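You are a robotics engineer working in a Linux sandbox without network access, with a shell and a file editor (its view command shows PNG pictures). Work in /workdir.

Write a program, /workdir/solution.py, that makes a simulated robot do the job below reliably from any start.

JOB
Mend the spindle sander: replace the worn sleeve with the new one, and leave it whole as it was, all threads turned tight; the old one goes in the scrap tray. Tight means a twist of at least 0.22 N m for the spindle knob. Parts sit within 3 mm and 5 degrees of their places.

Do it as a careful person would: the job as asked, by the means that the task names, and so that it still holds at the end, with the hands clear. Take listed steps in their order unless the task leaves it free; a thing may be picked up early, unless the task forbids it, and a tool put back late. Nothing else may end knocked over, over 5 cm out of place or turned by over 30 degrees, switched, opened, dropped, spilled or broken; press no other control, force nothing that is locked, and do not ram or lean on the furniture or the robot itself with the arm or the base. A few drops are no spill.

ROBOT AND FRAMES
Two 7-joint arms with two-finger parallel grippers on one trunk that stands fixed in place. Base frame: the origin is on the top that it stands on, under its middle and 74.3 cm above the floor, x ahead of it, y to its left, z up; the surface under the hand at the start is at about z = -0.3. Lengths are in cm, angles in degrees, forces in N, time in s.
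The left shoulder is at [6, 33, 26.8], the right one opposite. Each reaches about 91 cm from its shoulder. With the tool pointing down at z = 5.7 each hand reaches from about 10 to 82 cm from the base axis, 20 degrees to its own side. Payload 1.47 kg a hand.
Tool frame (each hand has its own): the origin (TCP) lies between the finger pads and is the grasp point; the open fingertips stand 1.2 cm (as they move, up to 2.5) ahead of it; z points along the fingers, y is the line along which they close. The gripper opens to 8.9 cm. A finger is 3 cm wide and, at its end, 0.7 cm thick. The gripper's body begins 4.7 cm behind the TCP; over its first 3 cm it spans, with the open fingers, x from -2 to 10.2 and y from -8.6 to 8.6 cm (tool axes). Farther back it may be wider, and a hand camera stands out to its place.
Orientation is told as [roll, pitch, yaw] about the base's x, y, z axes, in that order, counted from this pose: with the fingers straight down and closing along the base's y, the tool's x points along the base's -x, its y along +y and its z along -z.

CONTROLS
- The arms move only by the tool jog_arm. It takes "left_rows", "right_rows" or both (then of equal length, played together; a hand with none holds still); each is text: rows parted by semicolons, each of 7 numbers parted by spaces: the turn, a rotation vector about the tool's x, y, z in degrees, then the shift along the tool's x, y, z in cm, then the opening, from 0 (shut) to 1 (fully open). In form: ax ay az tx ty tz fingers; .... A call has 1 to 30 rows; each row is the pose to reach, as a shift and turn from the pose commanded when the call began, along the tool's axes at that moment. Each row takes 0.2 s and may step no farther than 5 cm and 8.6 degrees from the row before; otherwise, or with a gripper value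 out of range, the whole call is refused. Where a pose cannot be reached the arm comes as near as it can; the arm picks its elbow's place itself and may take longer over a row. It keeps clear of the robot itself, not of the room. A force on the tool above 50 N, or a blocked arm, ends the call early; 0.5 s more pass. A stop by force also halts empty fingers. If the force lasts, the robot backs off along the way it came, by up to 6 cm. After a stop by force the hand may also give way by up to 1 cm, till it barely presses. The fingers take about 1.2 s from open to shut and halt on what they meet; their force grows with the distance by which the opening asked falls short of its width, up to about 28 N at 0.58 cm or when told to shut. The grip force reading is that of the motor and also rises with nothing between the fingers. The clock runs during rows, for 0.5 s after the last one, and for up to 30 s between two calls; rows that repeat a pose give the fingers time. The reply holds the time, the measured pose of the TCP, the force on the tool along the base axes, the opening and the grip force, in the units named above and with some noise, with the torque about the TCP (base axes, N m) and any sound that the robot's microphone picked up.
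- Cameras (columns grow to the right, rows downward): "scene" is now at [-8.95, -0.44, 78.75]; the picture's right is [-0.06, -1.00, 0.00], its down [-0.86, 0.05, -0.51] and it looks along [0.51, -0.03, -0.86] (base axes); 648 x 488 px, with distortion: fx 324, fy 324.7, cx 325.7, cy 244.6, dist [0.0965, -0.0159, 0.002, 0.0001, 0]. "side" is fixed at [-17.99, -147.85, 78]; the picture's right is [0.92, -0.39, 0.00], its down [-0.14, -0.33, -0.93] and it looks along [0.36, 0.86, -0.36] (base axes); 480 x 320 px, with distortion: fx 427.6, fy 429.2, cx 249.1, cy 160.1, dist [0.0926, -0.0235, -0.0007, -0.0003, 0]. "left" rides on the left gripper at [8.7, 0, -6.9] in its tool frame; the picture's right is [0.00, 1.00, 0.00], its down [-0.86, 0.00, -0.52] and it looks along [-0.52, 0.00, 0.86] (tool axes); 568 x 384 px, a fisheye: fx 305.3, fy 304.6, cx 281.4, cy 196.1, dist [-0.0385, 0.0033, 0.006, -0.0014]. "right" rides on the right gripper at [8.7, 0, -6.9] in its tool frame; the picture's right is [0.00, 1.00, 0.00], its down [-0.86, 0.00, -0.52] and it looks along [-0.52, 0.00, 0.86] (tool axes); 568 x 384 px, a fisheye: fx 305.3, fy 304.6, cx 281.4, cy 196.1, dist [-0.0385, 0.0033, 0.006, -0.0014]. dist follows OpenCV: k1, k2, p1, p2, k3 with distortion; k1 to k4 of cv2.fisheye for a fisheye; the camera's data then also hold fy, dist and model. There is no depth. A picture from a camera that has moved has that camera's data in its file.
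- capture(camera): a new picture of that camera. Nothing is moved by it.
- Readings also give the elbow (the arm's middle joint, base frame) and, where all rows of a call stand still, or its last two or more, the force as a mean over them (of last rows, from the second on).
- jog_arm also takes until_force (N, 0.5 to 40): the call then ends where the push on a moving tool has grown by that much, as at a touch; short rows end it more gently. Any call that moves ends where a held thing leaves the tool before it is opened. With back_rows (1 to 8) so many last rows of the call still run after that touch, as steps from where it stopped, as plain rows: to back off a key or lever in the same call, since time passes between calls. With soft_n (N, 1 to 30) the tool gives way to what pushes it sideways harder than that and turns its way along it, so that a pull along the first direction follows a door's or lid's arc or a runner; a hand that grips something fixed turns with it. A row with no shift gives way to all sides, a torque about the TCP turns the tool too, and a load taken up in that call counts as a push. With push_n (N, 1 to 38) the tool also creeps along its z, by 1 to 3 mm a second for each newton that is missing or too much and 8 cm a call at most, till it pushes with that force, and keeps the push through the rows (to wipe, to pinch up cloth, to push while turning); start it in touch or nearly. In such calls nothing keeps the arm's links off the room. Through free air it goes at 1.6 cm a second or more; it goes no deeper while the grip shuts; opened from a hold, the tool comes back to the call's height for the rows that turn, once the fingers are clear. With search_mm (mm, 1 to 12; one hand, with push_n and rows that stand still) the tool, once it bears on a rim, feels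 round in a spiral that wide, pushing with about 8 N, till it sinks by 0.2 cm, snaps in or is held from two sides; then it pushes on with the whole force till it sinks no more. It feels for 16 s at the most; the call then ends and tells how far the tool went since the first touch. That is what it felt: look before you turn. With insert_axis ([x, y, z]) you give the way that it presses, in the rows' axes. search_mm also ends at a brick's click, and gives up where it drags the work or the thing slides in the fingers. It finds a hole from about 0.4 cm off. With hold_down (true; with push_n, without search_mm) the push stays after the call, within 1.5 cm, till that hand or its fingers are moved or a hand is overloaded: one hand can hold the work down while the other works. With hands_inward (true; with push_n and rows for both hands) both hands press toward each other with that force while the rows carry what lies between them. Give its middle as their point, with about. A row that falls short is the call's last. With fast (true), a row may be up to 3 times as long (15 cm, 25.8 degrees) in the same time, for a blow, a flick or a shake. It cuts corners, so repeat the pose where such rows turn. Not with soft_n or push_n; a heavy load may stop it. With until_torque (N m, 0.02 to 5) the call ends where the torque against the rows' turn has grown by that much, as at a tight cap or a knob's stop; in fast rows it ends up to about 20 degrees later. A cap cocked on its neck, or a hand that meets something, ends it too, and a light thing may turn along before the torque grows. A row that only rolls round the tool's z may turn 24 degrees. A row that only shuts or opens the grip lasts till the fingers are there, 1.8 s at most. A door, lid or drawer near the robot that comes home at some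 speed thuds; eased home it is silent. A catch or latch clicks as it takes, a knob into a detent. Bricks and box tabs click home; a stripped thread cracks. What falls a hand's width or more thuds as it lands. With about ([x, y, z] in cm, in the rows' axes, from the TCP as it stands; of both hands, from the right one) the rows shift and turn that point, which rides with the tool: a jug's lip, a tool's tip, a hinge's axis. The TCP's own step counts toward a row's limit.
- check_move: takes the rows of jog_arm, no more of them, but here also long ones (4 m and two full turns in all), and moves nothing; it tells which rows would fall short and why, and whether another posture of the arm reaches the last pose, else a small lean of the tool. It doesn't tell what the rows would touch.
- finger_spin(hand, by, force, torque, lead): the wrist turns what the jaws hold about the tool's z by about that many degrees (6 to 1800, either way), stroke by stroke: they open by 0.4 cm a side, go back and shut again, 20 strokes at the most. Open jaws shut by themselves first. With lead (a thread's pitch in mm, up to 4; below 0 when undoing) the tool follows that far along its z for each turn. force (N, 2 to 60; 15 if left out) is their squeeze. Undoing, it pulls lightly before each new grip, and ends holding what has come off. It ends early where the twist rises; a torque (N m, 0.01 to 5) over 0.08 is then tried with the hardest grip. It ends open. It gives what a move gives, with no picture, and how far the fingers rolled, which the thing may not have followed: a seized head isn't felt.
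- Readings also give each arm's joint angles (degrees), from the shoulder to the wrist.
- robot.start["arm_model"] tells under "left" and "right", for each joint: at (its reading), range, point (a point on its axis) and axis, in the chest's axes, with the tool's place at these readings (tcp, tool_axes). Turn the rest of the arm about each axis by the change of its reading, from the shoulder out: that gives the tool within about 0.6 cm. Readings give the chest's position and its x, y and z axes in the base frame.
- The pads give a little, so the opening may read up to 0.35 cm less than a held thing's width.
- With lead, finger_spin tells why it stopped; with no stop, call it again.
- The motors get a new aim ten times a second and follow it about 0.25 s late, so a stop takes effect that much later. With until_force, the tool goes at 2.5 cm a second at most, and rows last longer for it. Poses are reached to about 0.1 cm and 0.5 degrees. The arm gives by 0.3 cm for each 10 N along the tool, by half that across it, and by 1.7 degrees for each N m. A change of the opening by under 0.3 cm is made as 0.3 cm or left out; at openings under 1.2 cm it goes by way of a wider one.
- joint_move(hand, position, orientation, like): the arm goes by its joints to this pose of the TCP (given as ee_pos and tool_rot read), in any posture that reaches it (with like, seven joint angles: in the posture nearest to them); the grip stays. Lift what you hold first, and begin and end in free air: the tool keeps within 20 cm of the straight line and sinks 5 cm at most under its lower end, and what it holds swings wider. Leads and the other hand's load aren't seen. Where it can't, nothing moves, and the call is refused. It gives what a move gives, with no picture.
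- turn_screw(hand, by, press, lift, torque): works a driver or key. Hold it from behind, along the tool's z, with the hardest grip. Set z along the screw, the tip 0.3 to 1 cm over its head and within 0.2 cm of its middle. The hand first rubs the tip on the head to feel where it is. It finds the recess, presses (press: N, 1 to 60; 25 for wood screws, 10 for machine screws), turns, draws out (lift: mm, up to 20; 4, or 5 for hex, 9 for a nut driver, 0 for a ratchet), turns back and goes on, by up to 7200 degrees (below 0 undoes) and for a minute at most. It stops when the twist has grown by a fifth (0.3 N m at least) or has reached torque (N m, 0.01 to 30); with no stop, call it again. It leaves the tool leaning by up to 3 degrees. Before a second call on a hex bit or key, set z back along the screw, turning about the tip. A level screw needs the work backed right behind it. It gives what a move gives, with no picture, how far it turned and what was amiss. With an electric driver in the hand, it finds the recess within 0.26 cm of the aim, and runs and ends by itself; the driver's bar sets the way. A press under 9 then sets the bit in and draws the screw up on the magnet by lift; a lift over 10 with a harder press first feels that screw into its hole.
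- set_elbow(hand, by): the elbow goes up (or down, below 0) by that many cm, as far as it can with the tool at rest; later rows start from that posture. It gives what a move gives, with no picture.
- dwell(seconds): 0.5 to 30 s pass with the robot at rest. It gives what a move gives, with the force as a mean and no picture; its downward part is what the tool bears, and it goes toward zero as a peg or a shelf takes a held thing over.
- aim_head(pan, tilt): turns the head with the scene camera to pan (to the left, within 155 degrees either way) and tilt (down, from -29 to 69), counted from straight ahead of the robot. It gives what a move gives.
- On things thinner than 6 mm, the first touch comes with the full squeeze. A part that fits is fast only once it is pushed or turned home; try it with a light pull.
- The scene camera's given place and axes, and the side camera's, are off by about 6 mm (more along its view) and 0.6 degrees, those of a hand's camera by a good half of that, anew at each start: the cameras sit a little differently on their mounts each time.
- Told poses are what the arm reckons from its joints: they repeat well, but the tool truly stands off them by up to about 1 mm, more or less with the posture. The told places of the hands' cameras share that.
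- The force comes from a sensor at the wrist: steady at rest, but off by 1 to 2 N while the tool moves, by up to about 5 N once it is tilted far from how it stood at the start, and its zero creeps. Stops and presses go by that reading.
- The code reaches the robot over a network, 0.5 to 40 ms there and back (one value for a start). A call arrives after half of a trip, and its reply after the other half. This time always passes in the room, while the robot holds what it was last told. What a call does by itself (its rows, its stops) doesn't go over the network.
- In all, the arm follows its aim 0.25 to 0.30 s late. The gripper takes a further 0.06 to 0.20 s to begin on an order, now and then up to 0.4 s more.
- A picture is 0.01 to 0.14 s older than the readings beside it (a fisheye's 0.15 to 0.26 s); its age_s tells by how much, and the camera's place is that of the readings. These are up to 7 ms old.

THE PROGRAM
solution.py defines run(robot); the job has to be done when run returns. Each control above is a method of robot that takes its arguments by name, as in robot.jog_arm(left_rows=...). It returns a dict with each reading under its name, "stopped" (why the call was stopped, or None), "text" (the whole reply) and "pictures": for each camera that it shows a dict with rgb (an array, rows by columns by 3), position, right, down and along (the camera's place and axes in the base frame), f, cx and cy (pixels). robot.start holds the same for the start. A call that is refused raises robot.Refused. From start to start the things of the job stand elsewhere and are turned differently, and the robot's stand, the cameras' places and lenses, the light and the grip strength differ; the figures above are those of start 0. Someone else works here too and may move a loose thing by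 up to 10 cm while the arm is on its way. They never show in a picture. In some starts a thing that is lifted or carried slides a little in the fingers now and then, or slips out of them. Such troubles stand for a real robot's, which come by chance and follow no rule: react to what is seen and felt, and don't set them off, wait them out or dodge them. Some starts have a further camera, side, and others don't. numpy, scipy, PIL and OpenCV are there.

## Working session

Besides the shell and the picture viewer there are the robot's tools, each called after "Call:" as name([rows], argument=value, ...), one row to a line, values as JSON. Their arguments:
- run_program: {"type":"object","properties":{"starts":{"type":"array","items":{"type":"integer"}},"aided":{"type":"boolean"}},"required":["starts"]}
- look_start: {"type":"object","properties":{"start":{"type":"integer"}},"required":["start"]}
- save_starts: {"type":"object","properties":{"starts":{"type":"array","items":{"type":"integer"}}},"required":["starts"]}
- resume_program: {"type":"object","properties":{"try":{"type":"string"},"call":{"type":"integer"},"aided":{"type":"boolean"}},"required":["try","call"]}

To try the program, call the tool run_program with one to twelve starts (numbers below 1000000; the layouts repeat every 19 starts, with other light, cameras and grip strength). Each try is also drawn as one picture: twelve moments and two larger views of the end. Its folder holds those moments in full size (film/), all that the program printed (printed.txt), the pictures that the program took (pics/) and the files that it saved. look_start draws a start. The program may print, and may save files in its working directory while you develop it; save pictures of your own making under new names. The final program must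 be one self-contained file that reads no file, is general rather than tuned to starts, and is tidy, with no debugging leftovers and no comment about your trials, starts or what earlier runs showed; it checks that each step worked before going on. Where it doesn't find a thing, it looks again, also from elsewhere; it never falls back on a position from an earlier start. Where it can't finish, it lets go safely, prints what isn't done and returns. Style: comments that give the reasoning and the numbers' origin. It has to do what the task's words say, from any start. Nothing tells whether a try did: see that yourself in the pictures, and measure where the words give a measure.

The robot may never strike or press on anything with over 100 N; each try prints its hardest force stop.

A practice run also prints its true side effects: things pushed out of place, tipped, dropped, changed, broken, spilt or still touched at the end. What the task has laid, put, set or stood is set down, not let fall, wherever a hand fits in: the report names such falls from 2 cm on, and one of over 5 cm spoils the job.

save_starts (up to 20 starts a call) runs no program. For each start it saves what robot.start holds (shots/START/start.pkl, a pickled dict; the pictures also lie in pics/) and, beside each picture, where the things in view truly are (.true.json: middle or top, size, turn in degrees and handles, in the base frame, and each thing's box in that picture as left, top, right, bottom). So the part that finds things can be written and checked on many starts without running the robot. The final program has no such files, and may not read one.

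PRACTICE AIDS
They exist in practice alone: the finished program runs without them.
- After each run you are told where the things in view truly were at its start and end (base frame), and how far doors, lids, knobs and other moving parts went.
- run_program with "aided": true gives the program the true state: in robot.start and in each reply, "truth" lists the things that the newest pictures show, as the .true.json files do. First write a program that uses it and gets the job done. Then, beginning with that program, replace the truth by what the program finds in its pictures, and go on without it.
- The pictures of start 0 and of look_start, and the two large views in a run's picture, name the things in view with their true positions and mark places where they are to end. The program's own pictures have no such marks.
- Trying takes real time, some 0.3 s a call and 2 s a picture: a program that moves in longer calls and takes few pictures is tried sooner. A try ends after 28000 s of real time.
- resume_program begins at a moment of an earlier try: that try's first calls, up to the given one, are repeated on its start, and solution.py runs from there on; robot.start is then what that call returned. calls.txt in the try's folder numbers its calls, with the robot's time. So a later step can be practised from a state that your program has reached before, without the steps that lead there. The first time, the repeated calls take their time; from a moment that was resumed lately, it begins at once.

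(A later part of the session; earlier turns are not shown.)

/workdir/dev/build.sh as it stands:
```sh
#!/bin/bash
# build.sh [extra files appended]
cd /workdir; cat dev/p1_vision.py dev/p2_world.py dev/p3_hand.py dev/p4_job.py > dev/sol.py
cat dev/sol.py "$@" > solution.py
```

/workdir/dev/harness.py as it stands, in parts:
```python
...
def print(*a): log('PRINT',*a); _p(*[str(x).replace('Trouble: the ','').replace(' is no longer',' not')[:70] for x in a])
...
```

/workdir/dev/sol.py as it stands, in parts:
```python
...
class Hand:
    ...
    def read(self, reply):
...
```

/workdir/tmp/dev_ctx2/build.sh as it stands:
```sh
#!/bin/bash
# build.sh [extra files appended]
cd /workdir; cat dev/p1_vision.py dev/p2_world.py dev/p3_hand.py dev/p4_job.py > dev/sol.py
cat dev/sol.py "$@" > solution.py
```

Call:
run_program(starts=[3012,3013,3014,3015,3016,3017,3018,3019,3021,3029])

```text
start 3012: the program ran to its end; ended at 556 s after 339 calls; force stops 0; side effects: none; picture: runs/044_start3012/film.png
truly, at the start (base frame, cm): new sleeve middle [35.3, 30.2, 3.0], turned 118.0 degrees; drum washer middle [33.0, 13.1, 11.8], turned -89.0 degrees; spindle knob middle [33.0, 13.0, 13.5], turned -89.0 degrees; worn sleeve middle [33.0, 13.1, 7.6], turned -89.0 degrees; scrap tray top [33.5, -8.9, -0.4], turned -89.0 degrees; pale diagonal middle [29.3, 54.6, 1.1], turned -89.0 degrees; pale diagonal middle [33.8, 54.7, 1.1], turned -89.0 degrees; pale diagonal middle [38.3, 54.8, 1.1], turned -89.0 degrees; diagonal holder middle [36.0, 54.7, 0.0], turned -89.0 degrees; scrap tray middle [33.5, -8.9, 1.2], turned -89.0 degrees; pale diagonal middle [42.8, 54.9, 1.1], turned -89.0 degrees; leaflet middle [60.3, -7.5, 12.4], turned -85.0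 degrees
truly, at the end (base frame, cm): new sleeve middle [33.0, 13.1, 7.6], turned 87.0 degrees; drum washer middle [33.0, 13.1, 11.8], turned -91.0 degrees; spindle knob middle [33.0, 13.3, 13.5], turned 83.0 degrees; worn sleeve middle [33.3, -8.7, 3.4], turned -89.0 degrees; scrap tray top [33.5, -8.8, -0.4], turned -89.0 degrees; scrap tray middle [33.5, -8.8, 1.2], turned -89.0 degrees; leaflet middle [60.3, -7.5, 12.4], turned -85.0 degrees
Trouble: the washer is no longer in the fingers
The sander has its new sleeve and the knob is tight; the worn sleeve is in the scrap tray.

start 3013: the program ran to its end; ended at 538 s after 327 calls; force stops 0; side effects: none; picture: runs/044_start3013/film.png
truly, at the start (base frame, cm): new sleeve middle [21.5, 20.9, 3.2], turned 107.0 degrees; drum washer middle [28.2, 4.8, 12.1], turned -91.0 degrees; spindle knob middle [28.2, 4.6, 13.8], turned -91.0 degrees; worn sleeve middle [28.2, 4.8, 7.8], turned -91.0 degrees; scrap tray top [27.8, -17.2, -0.2], turned -91.0 degrees; leaflet middle [55.1, -12.8, 12.7], turned -86.0 degrees; scrap tray middle [27.8, -17.2, 1.4], turned -91.0 degrees
truly, at the end (base frame, cm): new sleeve middle [28.2, 4.7, 7.8], turned 61.0 degrees; drum washer middle [28.2, 4.8, 12.1], turned -123.0 degrees; spindle knob middle [28.3, 4.8, 13.8], turned 34.0 degrees; worn sleeve middle [27.8, -17.3, 3.6], turned -150.0 degrees; scrap tray top [27.7, -17.2, -0.2], turned -91.0 degrees; scrap tray middle [27.7, -17.2, 1.4], turned -91.0 degrees; leaflet middle [55.1, -12.8, 12.7], turned -86.0 degrees
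The sander has its new sleeve and the knob is tight; the worn sleeve is in the scrap tray.

start 3014: the program ran to its end; ended at 592 s after 341 calls; force stops 0; side effects: none; picture: runs/044_start3014/film.png
truly, at the start (base frame, cm): new sleeve middle [12.0, 24.6, 3.2], turned -30.0 degrees; drum washer middle [19.3, 4.9, 12.1], turned -85.0 degrees; spindle knob middle [19.3, 4.7, 13.8], turned -85.0 degrees; worn sleeve middle [19.3, 4.9, 7.8], turned -85.0 degrees; scrap tray top [21.1, -17.0, -0.2], turned -85.0 degrees; leaflet middle [43.8, -13.6, 12.7], turned -76.0 degrees; pale diagonal middle [26.6, 47.1, 1.3], turned -85.0 degrees; pale diagonal middle [22.1, 46.8, 1.3], turned -85.0 degrees; diagonal holder middle [19.8, 46.6, 0.2], turned -85.0 degrees; pale diagonal middle [17.6, 46.4, 1.3], turned -85.0 degrees; pale diagonal middle [13.1, 46.0, 1.3], turned -85.0 degrees
truly, at the end (base frame, cm): new sleeve middle [19.3, 4.9, 7.8], turned -31.0 degrees; drum washer middle [19.3, 4.9, 12.1], turned -127.0 degrees; spindle knob middle [19.1, 4.9, 13.8], turned 162.0 degrees; worn sleeve middle [21.0, -17.0, 3.6], turned -115.0 degrees; scrap tray top [21.1, -17.0, -0.2], turned -85.0 degrees; scrap tray middle [21.1, -17.0, 1.4], turned -85.0 degrees; leaflet middle [43.8, -13.6, 12.7], turned -76.0 degrees
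The sander has its new sleeve and the knob is tight; the worn sleeve is in the scrap tray.

start 3015: the program ran to its end; ended at 534 s after 319 calls; force stops 0; side effects: none; picture: runs/044_start3015/film.png
truly, at the start (base frame, cm): new sleeve middle [31.8, 21.7, 3.5], turned -7.0 degrees; drum washer middle [26.0, 7.4, 12.4], turned -88.0 degrees; spindle knob middle [26.0, 7.2, 14.1], turned -88.0 degrees; worn sleeve middle [26.0, 7.4, 8.1], turned -88.0 degrees; scrap tray top [26.7, -14.6, 0.1], turned -88.0 degrees; leaflet middle [49.6, -10.4, 13.0], turned -88.0 degrees; scrap tray middle [26.7, -14.6, 1.7], turned -88.0 degrees
truly, at the end (base frame, cm): new sleeve middle [26.0, 7.4, 8.1], turned -23.0 degrees; drum washer middle [26.0, 7.4, 12.4], turned -45.0 degrees; spindle knob middle [25.9, 7.5, 14.1], turned 138.0 degrees; worn sleeve middle [26.9, -14.5, 3.9], turned -118.0 degrees; scrap tray top [26.7, -14.6, 0.1], turned -88.0 degrees; scrap tray middle [26.7, -14.6, 1.7], turned -88.0 degrees; leaflet middle [49.6, -10.4, 13.0], turned -88.0 degrees
The sander has its new sleeve and the knob is tight; the worn sleeve is in the scrap tray.

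start 3016: the program ran to its end; ended at 554 s after 329 calls; force stops 0; side effects: none; picture: runs/044_start3016/film.png
truly, at the start (base frame, cm): new sleeve middle [20.8, 20.3, 3.1], turned -68.0 degrees; drum washer middle [24.0, -0.3, 11.9], turned -91.0 degrees; spindle knob middle [24.0, -0.4, 13.6], turned -91.0 degrees; worn sleeve middle [24.0, -0.3, 7.7], turned -91.0 degrees; scrap tray top [23.8, -22.3, -0.3], turned -91.0 degrees; leaflet middle [48.6, -24.0, 12.5], turned -100.0 degrees; scrap tray middle [23.8, -22.3, 1.3], turned -91.0 degrees
truly, at the end (base frame, cm): new sleeve middle [24.0, -0.3, 7.7], turned -114.0 degrees; drum washer middle [24.0, -0.2, 11.9], turned -62.0 degrees; spindle knob middle [23.9, -0.2, 13.6], turned 132.0 degrees; worn sleeve middle [23.8, -22.1, 3.5], turned -91.0 degrees; scrap tray top [23.8, -22.3, -0.3], turned -91.0 degrees; scrap tray middle [23.8, -22.3, 1.3], turned -91.0 degrees; leaflet middle [48.6, -24.0, 12.5], turned -100.0 degrees
The sander has its new sleeve and the knob is tight; the worn sleeve is in the scrap tray.

start 3017: the program ran to its end; ended at 530 s after 319 calls; force stops 0; side effects: none; picture: runs/044_start3017/film.png
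truly, at the start (base frame, cm): new sleeve middle [27.8, 20.5, 3.2], turned 56.0 degrees; drum washer middle [27.6, 3.1, 12.0], turned -92.0 degrees; spindle knob middle [27.6, 3.0, 13.7], turned -92.0 degrees; worn sleeve middle [27.6, 3.1, 7.8], turned -92.0 degrees; scrap tray top [26.8, -18.9, -0.2], turned -92.0 degrees; leaflet middle [49.3, -16.3, 12.6], turned -99.0 degrees; scrap tray middle [26.8, -18.9, 1.4], turned -92.0 degrees
truly, at the end (base frame, cm): new sleeve middle [27.6, 3.1, 7.8], turned 34.0 degrees; drum washer middle [27.6, 3.2, 12.0], turned -64.0 degrees; spindle knob middle [27.7, 3.2, 13.7], turned 28.0 degrees; worn sleeve middle [27.0, -18.8, 3.6], turned -77.0 degrees; scrap tray top [26.8, -18.8, -0.2], turned -92.0 degrees; leaflet middle [49.3, -16.3, 12.6], turned -99.0 degrees; scrap tray middle [26.8, -18.8, 1.4], turned -92.0 degrees
Trouble: the washer is no longer where it was seen
The sander has its new sleeve and the knob is tight; the worn sleeve is in the scrap tray.

start 3018: the program ran to its end; ended at 546 s after 316 calls; force stops 0; side effects: none; picture: runs/044_start3018/film.png
truly, at the start (base frame, cm): new sleeve middle [36.6, 5.0, 2.8], turned 69.0 degrees; drum washer middle [26.7, -7.3, 11.7], turned -93.0 degrees; spindle knob middle [26.7, -7.5, 13.4], turned -93.0 degrees; worn sleeve middle [26.7, -7.3, 7.4], turned -93.0 degrees; scrap tray top [25.7, -29.3, -0.6], turned -93.0 degrees; leaflet middle [46.2, -36.2, 12.3], turned -96.0 degrees; scrap tray middle [25.7, -29.3, 1.0], turned -93.0 degrees
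truly, at the end (base frame, cm): new sleeve middle [26.7, -7.4, 7.4], turned 62.0 degrees; drum washer middle [26.7, -7.4, 11.7], turned -49.0 degrees; spindle knob middle [26.6, -7.3, 13.4], turned 165.0 degrees; worn sleeve middle [25.6, -29.4, 3.2], turned -78.0 degrees; scrap tray top [25.7, -29.3, -0.6], turned -93.0 degrees; scrap tray middle [25.7, -29.3, 1.0], turned -93.0 degrees; leaflet middle [46.2, -36.2, 12.3], turned -96.0 degrees
The sander has its new sleeve and the knob is tight; the worn sleeve is in the scrap tray.

start 3019: the program ran to its end; ended at 563 s after 329 calls; force stops 0; side effects: none; picture: runs/044_start3019/film.png
truly, at the start (base frame, cm): new sleeve middle [24.9, 19.7, 2.8], turned 71.0 degrees; drum washer middle [27.8, 0.3, 11.7], turned -95.0 degrees; spindle knob middle [27.8, 0.1, 13.4], turned -95.0 degrees; worn sleeve middle [27.8, 0.3, 7.4], turned -95.0 degrees; scrap tray top [26.0, -21.6, -0.6], turned -95.0 degrees; leaflet middle [52.6, -18.1, 12.3], turned -89.0 degrees; pale diagonal middle [37.4, 41.1, 0.9], turned -95.0 degrees; pale diagonal middle [41.9, 40.8, 0.9], turned -95.0 degrees; pale diagonal middle [32.9, 41.5, 0.9], turned -95.0 degrees; diagonal holder middle [35.2, 41.3, -0.2], turned -95.0 degrees; pale diagonal middle [28.4, 41.9, 0.9], turned -95.0 degrees
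truly, at the end (base frame, cm): new sleeve middle [27.8, 0.3, 7.4], turned 72.0 degrees; drum washer middle [27.8, 0.2, 11.7], turned -63.0 degrees; spindle knob middle [27.9, 0.3, 13.4], turned 26.0 degrees; worn sleeve middle [26.1, -21.8, 3.2], turned -64.0 degrees; scrap tray top [26.0, -21.6, -0.6], turned -95.0 degrees; scrap tray middle [26.0, -21.6, 1.0], turned -95.0 degrees; leaflet middle [52.6, -18.1, 12.3], turned -89.0 degrees
Trouble: the new sleeve is no longer where it was seen
The sander has its new sleeve and the knob is tight; the worn sleeve is in the scrap tray.

start 3021: the program ran to its end; ended at 510 s after 307 calls; force stops 1, the hardest at 50 N; side effects: none; picture: runs/044_start3021/film.png
truly, at the start (base frame, cm): new sleeve middle [37.9, 17.8, 2.9], turned 21.0 degrees; drum washer middle [34.0, 0.5, 11.7], turned -91.0 degrees; spindle knob middle [34.0, 0.4, 13.4], turned -91.0 degrees; worn sleeve middle [34.0, 0.5, 7.5], turned -91.0 degrees; scrap tray top [33.7, -21.5, -0.5], turned -91.0 degrees; leaflet middle [56.5, -19.7, 12.4], turned -85.0 degrees; scrap tray middle [33.7, -21.5, 1.1], turned -91.0 degrees
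truly, at the end (base frame, cm): new sleeve middle [34.0, 0.5, 7.5], turned 21.0 degrees; drum washer middle [34.0, 0.6, 11.8], turned -77.0 degrees; spindle knob middle [34.0, 0.7, 13.5], turned 72.0 degrees; worn sleeve middle [33.9, -21.2, 3.3], turned -91.0 degrees; scrap tray top [33.7, -21.5, -0.5], turned -91.0 degrees; scrap tray middle [33.7, -21.5, 1.1], turned -91.0 degrees; leaflet middle [56.5, -19.7, 12.4], turned -85.0 degrees
The sander has its new sleeve and the knob is tight; the worn sleeve is in the scrap tray.

start 3029: the program ran to its end; ended at 542 s after 324 calls; force stops 0; side effects: none; picture: runs/044_start3029/film.png
truly, at the start (base frame, cm): new sleeve middle [44.4, 21.7, 2.8], turned -131.0 degrees; drum washer middle [22.9, 9.4, 11.6], turned -91.0 degrees; spindle knob middle [22.9, 9.2, 13.3], turned -91.0 degrees; worn sleeve middle [22.9, 9.4, 7.4], turned -91.0 degrees; scrap tray top [22.5, -12.6, -0.6], turned -91.0 degrees; leaflet middle [48.3, -8.3, 12.3], turned -83.0 degrees; pale diagonal middle [34.4, 50.7, 0.9], turned -91.0 degrees; pale diagonal middle [29.9, 50.7, 0.9], turned -91.0 degrees; pale diagonal middle [25.4, 50.8, 0.9], turned -91.0 degrees; diagonal holder middle [27.6, 50.8, -0.2], turned -91.0 degrees; scrap tray middle [22.5, -12.6, 1.0], turned -91.0 degrees; pale diagonal middle [20.9, 50.9, 0.9], turned -91.0 degrees; leaflet middle [54.8, 66.8, 12.3], turned -91.0 degrees
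truly, at the end (base frame, cm): new sleeve middle [22.9, 9.3, 7.4], turned 153.0 degrees; drum washer middle [22.9, 9.4, 11.7], turned -52.0 degrees; spindle knob middle [23.0, 9.5, 13.4], turned 64.0 degrees; worn sleeve middle [22.6, -12.5, 3.2], turned -107.0 degrees; scrap tray top [22.5, -12.6, -0.6], turned -91.0 degrees; scrap tray middle [22.5, -12.6, 1.0], turned -91.0 degrees; leaflet middle [48.3, -8.3, 12.3], turned -83.0 degrees
Trouble: the knob is no longer where it was seen
The sander has its new sleeve and the knob is tight; the worn sleeve is in the scrap tray.
```

```bash
cd /workdir; sed -n '235,307p' runs/044_start3021/calls.txt | awk '{printf "%s:%.1f%s ", $1, $2-p, substr($4,1,2); p=$2}'; echo; grep -h -B3 -A3 "above 50\|50 N\|too high\|overload" runs/035_start58/log.txt | cut -c1-260 | head -9; dev/build.sh dev/harness.py
```

```text
235:382.3ca 236:0.1ch 237:3.9jo 238:1.0dw 239:0.0ca 240:0.3ch 241:1.9jo 242:3.4jo 243:3.3jo 244:1.0dw 245:0.0ca 246:0.7jo 247:1.4jo 248:3.9jo 249:3.9jo 250:1.0dw 251:0.0ca 252:0.8jo 253:2.4jo 254:1.0dw 255:0.0ca 256:5.6jo 257:1.4jo 258:1.1jo 259:3.3jo 260:0.7jo 261:1.4jo 262:5.5jo 263:0.9jo 264:3.1jo 265:0.8jo 266:1.3jo 267:5.3jo 268:1.1jo 269:3.1jo 270:0.8jo 271:1.3jo 272:5.9jo 273:1.1jo 274:3.1jo 275:0.8jo 276:1.3jo 277:5.3jo 278:1.1jo 279:3.2jo 280:0.7jo 281:1.6jo 282:5.5jo 283:1.2jo 284:3.1jo 285:0.7jo 286:1.3jo 287:3.0jo 288:0.7jo 289:0.8jo 290:1.5jo 291:0.7jo 292:0.7jo 293:1.9jo 294:1.9jo 295:0.8jo 296:1.3jo 297:0.7jo 298:0.7jo 299:0.7jo 300:0.8jo 301:1.1jo 302:0.0ch 303:2.7jo 304:2.5jo 305:1.0dw 306:0.0ca 307:1.4jo 
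    265 pic#34 left
  check_load knob sup=([0.97], 1) in=[-0.09, 0.1, 1.69] tilt=0.6 foot=[0.0, -0.06, 14.78] 
    266 jog l  t=438.8 p=[22.21, 4.13, 16.37] r=[0.0, 0.0, -96.9] f=[-0.3, 0.2, 0.1] mz=0.0 o=3.67 g=26.8 q3,7=44,123  
    267 jog l {'until_force': 2.5} t=440.6 p=[22.11, 4.22, 15.91] r=[-0.6, 0.3, -96.9] f=[3.9, 1.0, 0.8] mz=0.04 o=3.71 g=27.0 q3,7=45,123 stopped in row 7 (left hand): the force on the tool passed its limit at 50 N (the readings are from after the  ['stops so
    269 pic#35 left
  check_load knob sup=([0.93], 1) in=[-0.12, 0.15, 1.87] tilt=1.0 foot=[-0.02, 0.06, 13.69] 
    270 jog l {'push_n': 3, 'until_torque': 0.15} t=446.9 p=[22.1, 3.99, 15.81] r=[-0.2, 0.0, -4.0] f=[3.6, -0.2, 2.2] mz=0.03 o=3.67 g=27.4 q3,7=1,-124  ['stops so far: 1, the hardest at 50 N']
  run_down False foot=13.59
    271 jog l {'until_force': 5} t=448.1 p=[22.1, 3.99, 15.81] r=[-0.2, 0.1, -4.2] f=[1.1, -0.3, 1.2] mz=-0.02 o=3.67 g=27.2 q3,7=1,-124 stopped in row 3 (left hand): the force on the tool changed by as much as was asked; the commanded pose now li ['stops so f
```

Call:
run_program(starts=[3021], aided=true)

```text
start 3021: the program ran to its end; ended at 509 s after 308 calls; force stops 0; side effects: none; picture: runs/045_start3021/film.png
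truly, at the start (base frame, cm): new sleeve middle [37.9, 17.8, 2.9], turned 21.0 degrees; drum washer middle [34.0, 0.5, 11.7], turned -91.0 degrees; spindle knob middle [34.0, 0.4, 13.4], turned -91.0 degrees; worn sleeve middle [34.0, 0.5, 7.5], turned -91.0 degrees; scrap tray top [33.7, -21.5, -0.5], turned -91.0 degrees; leaflet middle [56.5, -19.7, 12.4], turned -85.0 degrees; scrap tray middle [33.7, -21.5, 1.1], turned -91.0 degrees
truly, at the end (base frame, cm): new sleeve middle [34.0, 0.5, 7.5], turned 20.0 degrees; drum washer middle [33.9, 0.6, 11.8], turned -77.0 degrees; spindle knob middle [34.1, 0.6, 13.5], turned 37.0 degrees; worn sleeve middle [33.8, -21.5, 3.3], turned -76.0 degrees; scrap tray top [33.7, -21.5, -0.5], turned -91.0 degrees; scrap tray middle [33.7, -21.5, 1.1], turned -91.0 degrees; leaflet middle [56.5, -19.7, 12.4], turned -85.0 degrees
The sander has its new sleeve and the knob is tight; the worn sleeve i
```

```bash
cd /workdir && cat > solution.py <<'E'
def run(robot):
    s = robot.start
    print(s["time_s"], s["stopped"], s["left_ee_pos"], s["left_contact_force"], [l for l in s["text"].split("\n") if "stops" in l or "heard" in l])
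    raise SystemExit("probe only")
E
grep -A9 "^start_thread" runs/045_start3021/log.txt | cut -c1-200
```

```text
start_thread
    249 jog l  t=402.6 p=[47.59, 16.08, 16.73] r=[0.0, -0.1, -178.9] f=[0.2, 0.7, 0.2] mz=0.02 o=3.68 g=27.9 q3,7=10,23  
    250 jog l  t=406.1 p=[33.87, 0.41, 16.79] r=[0.0, 0.0, -85.4] f=[0.2, 0.7, 0.5] mz=0.02 o=3.68 g=28.2 q3,7=29,142  
slip_on
    252 pic#32 left
  check_load knob sup=([0.83], 1) in=[-0.04, 0.12, 1.67] tilt=0.5 foot=[-0.03, -0.11, 14.77] err=[0.03, 0.03, -0.08] truetilt=0
    253 jog l  t=407.9 p=[33.88, 0.55, 16.33] r=[-0.1, 0.0, -85.4] f=[0.5, 0.6, 0.4] mz=0.02 o=3.68 g=27.5 q3,7=29,142  
    254 jog l {'until_force': 2.5} t=410.2 p=[33.85, 0.57, 15.73] r=[-0.1, 0.0, -85.4] f=[0.0, 0.7, 0.4] mz=0.02 o=3.68 g=27.5 q3,7=29,142 stopped in row 9 (left hand): the force on the tool changed b
    256 pic#33 left
  check_load knob sup=([0.76, 0.76, 0.75], 25) in=[0.01, 0.13, 1.62] tilt=0.6 foot=[-0.04, 0.08, 13.76] err=[0.02, 0.02, 0.01] truetilt=0
```

Call:
resume_program(try="044_start3021", call=253)

```text
start 3021: the program crashed; ended at 411 s after 0 calls; force stops 1, the hardest at 50 N; side effects: sleeve knob is still touched; picture: runs/046_start3021/film.png
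truly, at the start (base frame, cm): new sleeve middle [37.9, 17.8, 2.9], turned 21.0 degrees; drum washer middle [34.0, 0.5, 11.7], turned -91.0 degrees; spindle knob middle [34.0, 0.4, 13.4], turned -91.0 degrees; worn sleeve middle [34.0, 0.5, 7.5], turned -91.0 degrees; scrap tray top [33.7, -21.5, -0.5], turned -91.0 degrees; leaflet middle [56.5, -19.7, 12.4], turned -85.0 degrees; scrap tray middle [33.7, -21.5, 1.1], turned -91.0 degrees
truly, at the end (base frame, cm): new sleeve middle [34.0, 0.5, 7.5], turned 21.0 degrees; drum washer middle [34.0, 0.6, 11.8], turned -76.0 degrees; spindle knob middle [33.9, 0.6, 14.1], turned 149.0 degrees; worn sleeve middle [33.9, -21.2, 3.3], turned -91.0 degrees; scrap tray top [33.7, -21.5, -0.5], turned -91.0 degrees; scrap tray middle [33.7, -21.5, 1.1], turned -91.0 degrees; leaflet middle [56.5, -19.7, 12.4], turned -85.0 degrees; pale diagonal middle [36.3, 42.0, 1.0], turned -91.0 degrees; pale diagonal middle [31.8, 42.1, 1.0], turned -91.0 degrees; pale diagonal middle [40.8, 41.9, 1.0], turned -91.0 degrees; diagonal holder middle [38.5, 42.0, -0.1], turned -91.0 degrees
411.3 stopped in row 10 (left hand): the force on the tool changed by as much as was asked; the commanded pose now lies on the row's line, as far along as the tool got [34.13, 0.55, 15.78] [0.1, 1.1, 0.5] ['stops so far: 1, the hardest at 50 N']
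probe only
```

```bash
cd /workdir && dev/build.sh && cmp solution.py tmp/sol_042.py && echo restored
```

```text
restored
```

```bash
cd /workdir && python - <<'E'
import difflib,re
def rd(r):
    L=[l.split() for l in open(f'runs/{r}_start3021/calls.txt')]; t=[0]+[float(l[1]) for l in L]
    return [(l[3],round(b-a,1)) for l,a,b in zip(L,t,t[1:])]
A,B=rd('044'),rd('045'); log={int(m[1]):m[2] for m in re.finditer(r'^    (\d+) (.*)',open('runs/045_start3021/log.txt').read(),re.M)}
for op,a,b,c,d in difflib.SequenceMatcher(None,[x[0] for x in A],[x[0] for x in B],autojunk=False).get_opcodes():
    if op!='equal': print(op,a+1,A[a:b],c+1,B[c:d])
    else:
        for i,j in zip(range(a,b),range(c,d)):
            if abs(A[i][1]-B[j][1])>=.4 and i<254 and re.search('until|push',log.get(j+1,'')): print(i+1,A[i][1],B[j][1],log.get(j+1,'')[:75])
E
grep -n "until_force\|push_n" runs/045_start3021/log.txt | grep "stopped\|push" | awk '{printf "%s ",$2}'
```

```text
insert 123 [] 123 [('jog_arm', 2.7)]
insert 302 [] 303 [('jog_arm', 2.0)]
delete 303 [('jog_arm', 2.7)] 305 []
35 71 84 90 96 102 108 114 127 142 170 201 229 254 257 258 263 268 273 278 283 288 
```

```bash
cd /workdir && cat > tmp/probe.py <<'E'
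def run(robot):
    s = robot.start
    print(s["time_s"], s["stopped"], s["left_ee_pos"], s["left_contact_force"], [l for l in s["text"].split("\n") if "stops" in l or "heard" in l])
    raise SystemExit("probe only")
E
cp tmp/probe.py solution.py
```

```text
(no output)
```

Call:
resume_program(try="044_start3021", call=252)

```text
start 3021: the program crashed; ended at 409 s after 0 calls; force stops 1, the hardest at 50 N; side effects: sleeve knob is still touched; picture: runs/047_start3021/film.png
truly, at the start (base frame, cm): new sleeve middle [37.9, 17.8, 2.9], turned 21.0 degrees; drum washer middle [34.0, 0.5, 11.7], turned -91.0 degrees; spindle knob middle [34.0, 0.4, 13.4], turned -91.0 degrees; worn sleeve middle [34.0, 0.5, 7.5], turned -91.0 degrees; scrap tray top [33.7, -21.5, -0.5], turned -91.0 degrees; leaflet middle [56.5, -19.7, 12.4], turned -85.0 degrees; scrap tray middle [33.7, -21.5, 1.1], turned -91.0 degrees
truly, at the end (base frame, cm): new sleeve middle [34.0, 0.5, 7.5], turned 21.0 degrees; drum washer middle [34.0, 0.6, 11.8], turned -76.0 degrees; spindle knob middle [33.9, 0.6, 14.7], turned 149.0 degrees; worn sleeve middle [33.9, -21.2, 3.3], turned -91.0 degrees; scrap tray top [33.7, -21.5, -0.5], turned -91.0 degrees; scrap tray middle [33.7, -21.5, 1.1], turned -91.0 degrees; leaflet middle [56.5, -19.7, 12.4], turned -85.0 degrees; pale diagonal middle [36.3, 42.0, 1.0], turned -91.0 degrees; pale diagonal middle [31.8, 42.1, 1.0], turned -91.0 degrees; pale diagonal middle [40.8, 41.9, 1.0], turned -91.0 degrees; diagonal holder middle [38.5, 42.0, -0.1], turned -91.0 degrees
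408.9 None [34.12, 0.53, 16.37] [0.4, 0.6, 0.4] ['stops so far: 1, the hardest at 50 N']
probe only
```

```bash
cd /workdir && dev/build.sh && cmp solution.py runs/044_start3021/solution.py && echo restored
```

```text
restored
```

```bash
cd /workdir && cp tmp/probe.py solution.py
```

```text
(no output)
```

Call:
resume_program(try="044_start3021", call=114)

```text
start 3021: the program crashed; ended at 184 s after 0 calls; force stops 0; side effects: sleeve knob is still touched; picture: runs/048_start3021/film.png
truly, at the start (base frame, cm): new sleeve middle [37.9, 17.8, 2.9], turned 21.0 degrees; drum washer middle [34.0, 0.5, 11.7], turned -91.0 degrees; spindle knob middle [34.0, 0.4, 13.4], turned -91.0 degrees; worn sleeve middle [34.0, 0.5, 7.5], turned -91.0 degrees; scrap tray top [33.7, -21.5, -0.5], turned -91.0 degrees; leaflet middle [56.5, -19.7, 12.4], turned -85.0 degrees; scrap tray middle [33.7, -21.5, 1.1], turned -91.0 degrees
truly, at the end (base frame, cm): new sleeve middle [37.9, 17.8, 2.9], turned 21.0 degrees; drum washer middle [34.0, 0.5, 11.8], turned -91.0 degrees; spindle knob middle [33.9, 0.5, 14.0], turned -162.0 degrees; worn sleeve middle [34.0, 0.5, 7.5], turned -91.0 degrees; scrap tray top [33.7, -21.5, -0.5], turned -91.0 degrees; scrap tray middle [33.7, -21.5, 1.1], turned -91.0 degrees; leaflet middle [56.5, -19.7, 12.4], turned -85.0 degrees; pale diagonal middle [36.3, 42.0, 1.0], turned -91.0 degrees; pale diagonal middle [31.8, 42.1, 1.0], turned -91.0 degrees; pale diagonal middle [40.8, 41.9, 1.0], turned -91.0 degrees; diagonal holder middle [38.5, 42.0, -0.1], turned -91.0 degrees
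183.9 stopped in row 5 (left hand): the force on the tool changed by as much as was asked; the commanded pose now lies on the row's line, as far along as the tool got [33.86, 0.48, 15.8] [0.1, 0.1, 0.8] []
probe only
```

```bash
cd /workdir && dev/build.sh && cmp solution.py runs/044_start3021/solution.py && echo restored; sed -n '80,122p' runs/044_start3021/calls.txt | awk '{printf "%s:%.1f ", $1, $2-p; p=$2}'
```

```text
restored
80:119.5 81:1.0 82:1.3 83:3.7 84:1.2 85:1.1 86:3.1 87:0.7 88:1.4 89:3.8 90:1.2 91:1.1 92:3.1 93:0.8 94:1.8 95:3.9 96:1.1 97:1.1 98:3.1 99:0.8 100:1.3 101:3.8 102:1.2 103:1.1 104:3.1 105:0.8 106:1.3 107:3.7 108:1.2 109:1.1 110:3.1 111:0.7 112:1.4 113:3.8 114:1.5 115:1.1 116:3.1 117:0.7 118:1.9 119:3.7 120:1.7 121:1.9 122:0.1 
```

```bash
cd /workdir && cp tmp/probe.py solution.py
```

```text
(no output)
```

Call:
resume_program(try="044_start3021", call=228)

```text
start 3021: the program crashed; ended at 377 s after 0 calls; force stops 1, the hardest at 50 N; side effects: sleeve washer is still touched; picture: runs/049_start3021/film.png
truly, at the start (base frame, cm): new sleeve middle [37.9, 17.8, 2.9], turned 21.0 degrees; drum washer middle [34.0, 0.5, 11.7], turned -91.0 degrees; spindle knob middle [34.0, 0.4, 13.4], turned -91.0 degrees; worn sleeve middle [34.0, 0.5, 7.5], turned -91.0 degrees; scrap tray top [33.7, -21.5, -0.5], turned -91.0 degrees; leaflet middle [56.5, -19.7, 12.4], turned -85.0 degrees; scrap tray middle [33.7, -21.5, 1.1], turned -91.0 degrees
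truly, at the end (base frame, cm): new sleeve middle [34.0, 0.5, 7.5], turned 21.0 degrees; drum washer middle [34.0, 0.6, 11.8], turned -76.0 degrees; spindle knob middle [49.2, 19.2, 0.4], turned 21.0 degrees; worn sleeve middle [33.9, -21.2, 3.3], turned -91.0 degrees; scrap tray top [33.7, -21.5, -0.5], turned -91.0 degrees; scrap tray middle [33.7, -21.5, 1.1], turned -91.0 degrees; leaflet middle [56.5, -19.7, 12.4], turned -85.0 degrees; pale diagonal middle [36.3, 42.0, 1.0], turned -91.0 degrees; pale diagonal middle [31.8, 42.1, 1.0], turned -91.0 degrees; pale diagonal middle [40.8, 41.9, 1.0], turned -91.0 degrees; diagonal holder middle [38.5, 42.0, -0.1], turned -91.0 degrees; pale diagonal middle [45.3, 41.9, 1.0], turned -91.0 degrees
377.2 stopped in row 9 (left hand): the force on the tool changed by as much as was asked; the commanded pose now lies on the row's line, as far along as the tool got [34.0, 0.51, 13.61] [0.5, 0.4, 0.1] ['stops so far: 1, the hardest at 50 N']
probe only
```

```bash
cd /workdir && dev/build.sh && cmp solution.py runs/044_start3021/solution.py && echo restored
```

```text
restored
```

```bash
cd /workdir && cp tmp/probe.py solution.py
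```

```text
(no output)
```

Call:
resume_program(try="044_start3021", call=120)

```text
start 3021: the program crashed; ended at 196 s after 0 calls; force stops 0; side effects: sleeve knob is still touched; picture: runs/050_start3021/film.png
truly, at the start (base frame, cm): new sleeve middle [37.9, 17.8, 2.9], turned 21.0 degrees; drum washer middle [34.0, 0.5, 11.7], turned -91.0 degrees; spindle knob middle [34.0, 0.4, 13.4], turned -91.0 degrees; worn sleeve middle [34.0, 0.5, 7.5], turned -91.0 degrees; scrap tray top [33.7, -21.5, -0.5], turned -91.0 degrees; leaflet middle [56.5, -19.7, 12.4], turned -85.0 degrees; scrap tray middle [33.7, -21.5, 1.1], turned -91.0 degrees
truly, at the end (base frame, cm): new sleeve middle [37.9, 17.8, 2.9], turned 21.0 degrees; drum washer middle [34.0, 0.5, 11.8], turned -91.0 degrees; spindle knob middle [33.9, 0.7, 14.8], turned 126.0 degrees; worn sleeve middle [34.0, 0.5, 7.5], turned -91.0 degrees; scrap tray top [33.7, -21.5, -0.5], turned -91.0 degrees; scrap tray middle [33.7, -21.5, 1.1], turned -91.0 degrees; leaflet middle [56.5, -19.7, 12.4], turned -85.0 degrees; pale diagonal middle [36.3, 42.0, 1.0], turned -91.0 degrees; pale diagonal middle [31.8, 42.1, 1.0], turned -91.0 degrees; pale diagonal middle [40.8, 41.9, 1.0], turned -91.0 degrees; diagonal holder middle [38.5, 42.0, -0.1], turned -91.0 degrees
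196.1 None [33.87, 0.55, 16.45] [0.1, 0.1, 0.3] []
probe only
```

```bash
cd /workdir && dev/build.sh && cmp solution.py runs/044_start3021/solution.py && echo restored; grep -E "^    1(19|2[0-8]) " runs/045_start3021/log.txt | cut -c1-130; sed -n '119,129p' runs/044_start3021/calls.txt | tr '\n' ' '
```

```text
restored
    119 jog l  t=193.8 p=[33.81, 0.52, 15.79] r=[-0.1, 0.1, -72.3] f=[-0.1, 0.3, 0.5] mz=0.01 o=3.68 g=27.9 q3,7=28,156  
    120 jog l {'until_force': 5} t=195.7 p=[33.83, 0.52, 16.43] r=[-0.1, 0.1, -72.5] f=[0.2, 0.3, 0.1] mz=0.0 o=3.68 g=28.2 q3,7=2
    121 jog l {'until_force': 10} t=197.7 p=[33.81, 0.52, 16.96] r=[-0.1, 0.1, -72.5] f=[0.2, 0.4, 0.1] mz=0.0 o=3.68 g=27.6 q3,7=
    123 jog l  t=200.4 p=[42.22, 8.11, 21.44] r=[0.3, -0.1, -128.8] f=[0.1, 0.2, 0.1] mz=0.0 o=3.68 g=27.6 q3,7=16,84  
    124 jog l  t=202.9 p=[49.04, 19.25, 16.76] r=[0.1, -0.2, 167.8] f=[0.1, 0.2, 0.3] mz=0.01 o=3.68 g=27.5 q3,7=8,5  
    125 jog l {'until_force': 2.5} t=206.2 p=[48.92, 19.17, 9.96] r=[0.1, 0.0, 167.7] f=[0.0, 0.4, 0.3] mz=0.01 o=3.68 g=27.9 q3,7
    126 jog l {'until_force': 2.5} t=209.6 p=[48.93, 19.13, 3.16] r=[0.1, 0.1, 167.7] f=[0.2, 0.3, 0.4] mz=0.01 o=3.68 g=27.9 q3,7
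    127 jog l {'until_force': 2.5} t=212.1 p=[49.0, 19.1, 2.07] r=[0.1, 0.1, 167.8] f=[-0.1, 0.5, 1.1] mz=0.01 o=3.68 g=27.9 q3,7=
    128 jog l  t=213.2 p=[49.0, 19.1, 2.07] r=[0.1, 0.1, 167.8] f=[0.2, 0.2, 0.7] mz=0.01 o=5.04 g=0.0 q3,7=6,8  
119 194.4 s jog_arm 120 196.1 s jog_arm 121 198.0 s jog_arm 122 198.1 s check_move 123 202.4 s jog_arm 124 205.7 s jog_arm 125 209.0 s jog_arm 126 211.5 s jog_arm 127 212.6 s jog_arm 128 212.6 s check_move 129 215.6 s jog_arm 
```

```bash
cd /workdir && cp tmp/probe.py solution.py
```

```text
(no output)
```

Call:
resume_program(try="044_start3021", call=200)

```text
start 3021: the program crashed; ended at 341 s after 0 calls; force stops 1, the hardest at 50 N; side effects: sleeve new is still touched; picture: runs/051_start3021/film.png
truly, at the start (base frame, cm): new sleeve middle [37.9, 17.8, 2.9], turned 21.0 degrees; drum washer middle [34.0, 0.5, 11.7], turned -91.0 degrees; spindle knob middle [34.0, 0.4, 13.4], turned -91.0 degrees; worn sleeve middle [34.0, 0.5, 7.5], turned -91.0 degrees; scrap tray top [33.7, -21.5, -0.5], turned -91.0 degrees; leaflet middle [56.5, -19.7, 12.4], turned -85.0 degrees; scrap tray middle [33.7, -21.5, 1.1], turned -91.0 degrees
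truly, at the end (base frame, cm): rubber drum middle [34.0, 0.5, 7.5], turned -91.0 degrees; new sleeve middle [34.0, 0.5, 7.5], turned 21.0 degrees; drum washer middle [16.9, 9.0, -0.4], turned -76.0 degrees; spindle knob middle [49.2, 19.2, 0.4], turned 21.0 degrees; worn sleeve middle [33.9, -21.2, 3.3], turned -91.0 degrees; scrap tray top [33.7, -21.5, -0.5], turned -91.0 degrees; scrap tray middle [33.7, -21.5, 1.1], turned -91.0 degrees; leaflet middle [56.5, -19.7, 12.4], turned -85.0 degrees; pale diagonal middle [36.3, 42.0, 1.0], turned -91.0 degrees; pale diagonal middle [31.8, 42.1, 1.0], turned -91.0 degrees; pale diagonal middle [40.8, 41.9, 1.0], turned -91.0 degrees; diagonal holder middle [38.5, 42.0, -0.1], turned -91.0 degrees; pale diagonal middle [45.3, 41.9, 1.0], turned -91.0 degrees
340.9 stopped in row 14 (left hand): the force on the tool changed by as much as was asked; the commanded pose now lies on the row's line, as far along as the tool got [34.1, 0.44, 10.7] [0.4, 0.4, 1.0] ['stops so far: 1, the hardest at 50 N']
probe only
```

```bash
cd /workdir && dev/build.sh && cmp solution.py runs/044_start3021/solution.py && echo restored
```

```text
restored
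```

```bash
cd /workdir && cp tmp/probe.py solution.py
```

```text
(no output)
```

Call:
resume_program(try="044_start3021", call=141)

```text
start 3021: the program crashed; ended at 238 s after 0 calls; force stops 1, the hardest at 50 N; side effects: sleeve washer is still touched; picture: runs/052_start3021/film.png
truly, at the start (base frame, cm): new sleeve middle [37.9, 17.8, 2.9], turned 21.0 degrees; drum washer middle [34.0, 0.5, 11.7], turned -91.0 degrees; spindle knob middle [34.0, 0.4, 13.4], turned -91.0 degrees; worn sleeve middle [34.0, 0.5, 7.5], turned -91.0 degrees; scrap tray top [33.7, -21.5, -0.5], turned -91.0 degrees; leaflet middle [56.5, -19.7, 12.4], turned -85.0 degrees; scrap tray middle [33.7, -21.5, 1.1], turned -91.0 degrees
truly, at the end (base frame, cm): rubber drum middle [34.0, 0.5, 7.5], turned -91.0 degrees; new sleeve middle [37.9, 17.8, 2.9], turned 21.0 degrees; drum washer middle [16.9, 9.0, 0.4], turned -76.0 degrees; spindle knob middle [49.2, 19.2, 0.4], turned 21.0 degrees; worn sleeve middle [34.0, 0.5, 7.5], turned -91.0 degrees; scrap tray top [33.7, -21.5, -0.5], turned -91.0 degrees; scrap tray middle [33.7, -21.5, 1.1], turned -91.0 degrees; pale diagonal middle [31.8, 42.1, 1.0], turned -91.0 degrees; pale diagonal middle [36.3, 42.0, 1.0], turned -91.0 degrees; diagonal holder middle [38.5, 42.0, -0.1], turned -91.0 degrees; pale diagonal middle [40.8, 41.9, 1.0], turned -91.0 degrees; pale diagonal middle [45.3, 41.9, 1.0], turned -91.0 degrees
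238.0 stopped in row 5 (left hand): the force on the tool passed its limit at 50 N (the readings are from after the stop); the commanded pose is now the measured one [16.92, 9.06, 1.45] [0.3, 0.2, 0.2] ['stops so far: 1, the hardest at 50 N']
probe only
```

```bash
cd /workdir && dev/build.sh && cmp solution.py runs/044_start3021/solution.py && echo restored
```

```text
restored
```

```bash
cd /workdir && cmp solution.py runs/043_start3001/solution.py && cmp solution.py dev/sol.py && echo "clean, same as tested" && tail -5 solution.py
```

```text
clean, same as tested
            undone.append(name)
    if undone:
        print("Not done: " + "; ".join(undone) + ".")
    else:
        print("The sander has its new sleeve and the knob is tight; the worn sleeve is in the scrap tray.")
```

Call:
run_program(starts=[4441,4452])

```text
start 4441: the program ran to its end; ended at 549 s after 331 calls; force stops 0; side effects: none; picture: runs/053_start4441/film.png
truly, at the start (base frame, cm): new sleeve middle [20.8, 20.3, 3.6], turned -68.0 degrees; drum washer middle [24.0, -0.3, 12.5], turned -91.0 degrees; spindle knob middle [24.0, -0.4, 14.2], turned -91.0 degrees; worn sleeve middle [24.0, -0.3, 8.2], turned -91.0 degrees; scrap tray top [23.7, -22.3, 0.2], turned -91.0 degrees; leaflet middle [48.6, -24.0, 13.1], turned -100.0 degrees; scrap tray middle [23.7, -22.3, 1.8], turned -91.0 degrees
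truly, at the end (base frame, cm): new sleeve middle [24.0, -0.3, 8.2], turned -69.0 degrees; drum washer middle [24.0, -0.3, 12.5], turned -62.0 degrees; spindle knob middle [23.8, -0.3, 14.2], turned 168.0 degrees; worn sleeve middle [23.7, -22.4, 4.0], turned -90.0 degrees; scrap tray top [23.8, -22.3, 0.2], turned -91.0 degrees; scrap tray middle [23.8, -22.3, 1.8], turned -91.0 degrees; leaflet middle [48.6, -24.0, 13.1], turned -100.0 degrees
The sander has its new sleeve and the knob is tight; the worn sleeve is in the scrap tray.

start 4452: the program ran to its end; ended at 535 s after 325 calls; force stops 0; side effects: none; picture: runs/053_start4452/film.png
truly, at the start (base frame, cm): new sleeve middle [43.1, 21.3, 3.7], turned -65.0 degrees; drum washer middle [28.0, 9.8, 12.5], turned -89.0 degrees; spindle knob middle [28.0, 9.6, 14.2], turned -89.0 degrees; worn sleeve middle [28.0, 9.8, 8.3], turned -89.0 degrees; scrap tray top [28.4, -12.2, 0.3], turned -89.0 degrees; scrap tray middle [28.4, -12.2, 1.9], turned -89.0 degrees; leaflet middle [54.3, -16.4, 13.1], turned -84.0 degrees; pale diagonal middle [38.0, 51.5, 1.8], turned -89.0 degrees; pale diagonal middle [33.5, 51.4, 1.8], turned -89.0 degrees; pale diagonal middle [29.0, 51.3, 1.8], turned -89.0 degrees; diagonal holder middle [31.2, 51.4, 0.7], turned -89.0 degrees; pale diagonal middle [24.5, 51.2, 1.8], turned -89.0 degrees
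truly, at the end (base frame, cm): new sleeve middle [28.0, 9.8, 8.3], turned -66.0 degrees; drum washer middle [28.0, 9.8, 12.5], turned -138.0 degrees; spindle knob middle [28.0, 9.9, 14.2], turned 70.0 degrees; worn sleeve middle [28.6, -12.0, 4.1], turned -89.0 degrees; scrap tray top [28.4, -12.2, 0.3], turned -89.0 degrees; scrap tray middle [28.4, -12.2, 1.9], turned -89.0 degrees; leaflet middle [54.3, -16.4, 13.1], turned -84.0 degrees
Trouble: the fingers met something on their way to the new sleeve
The sander has its new sleeve and the knob is tight; the worn sleeve is in the scrap tray.
```

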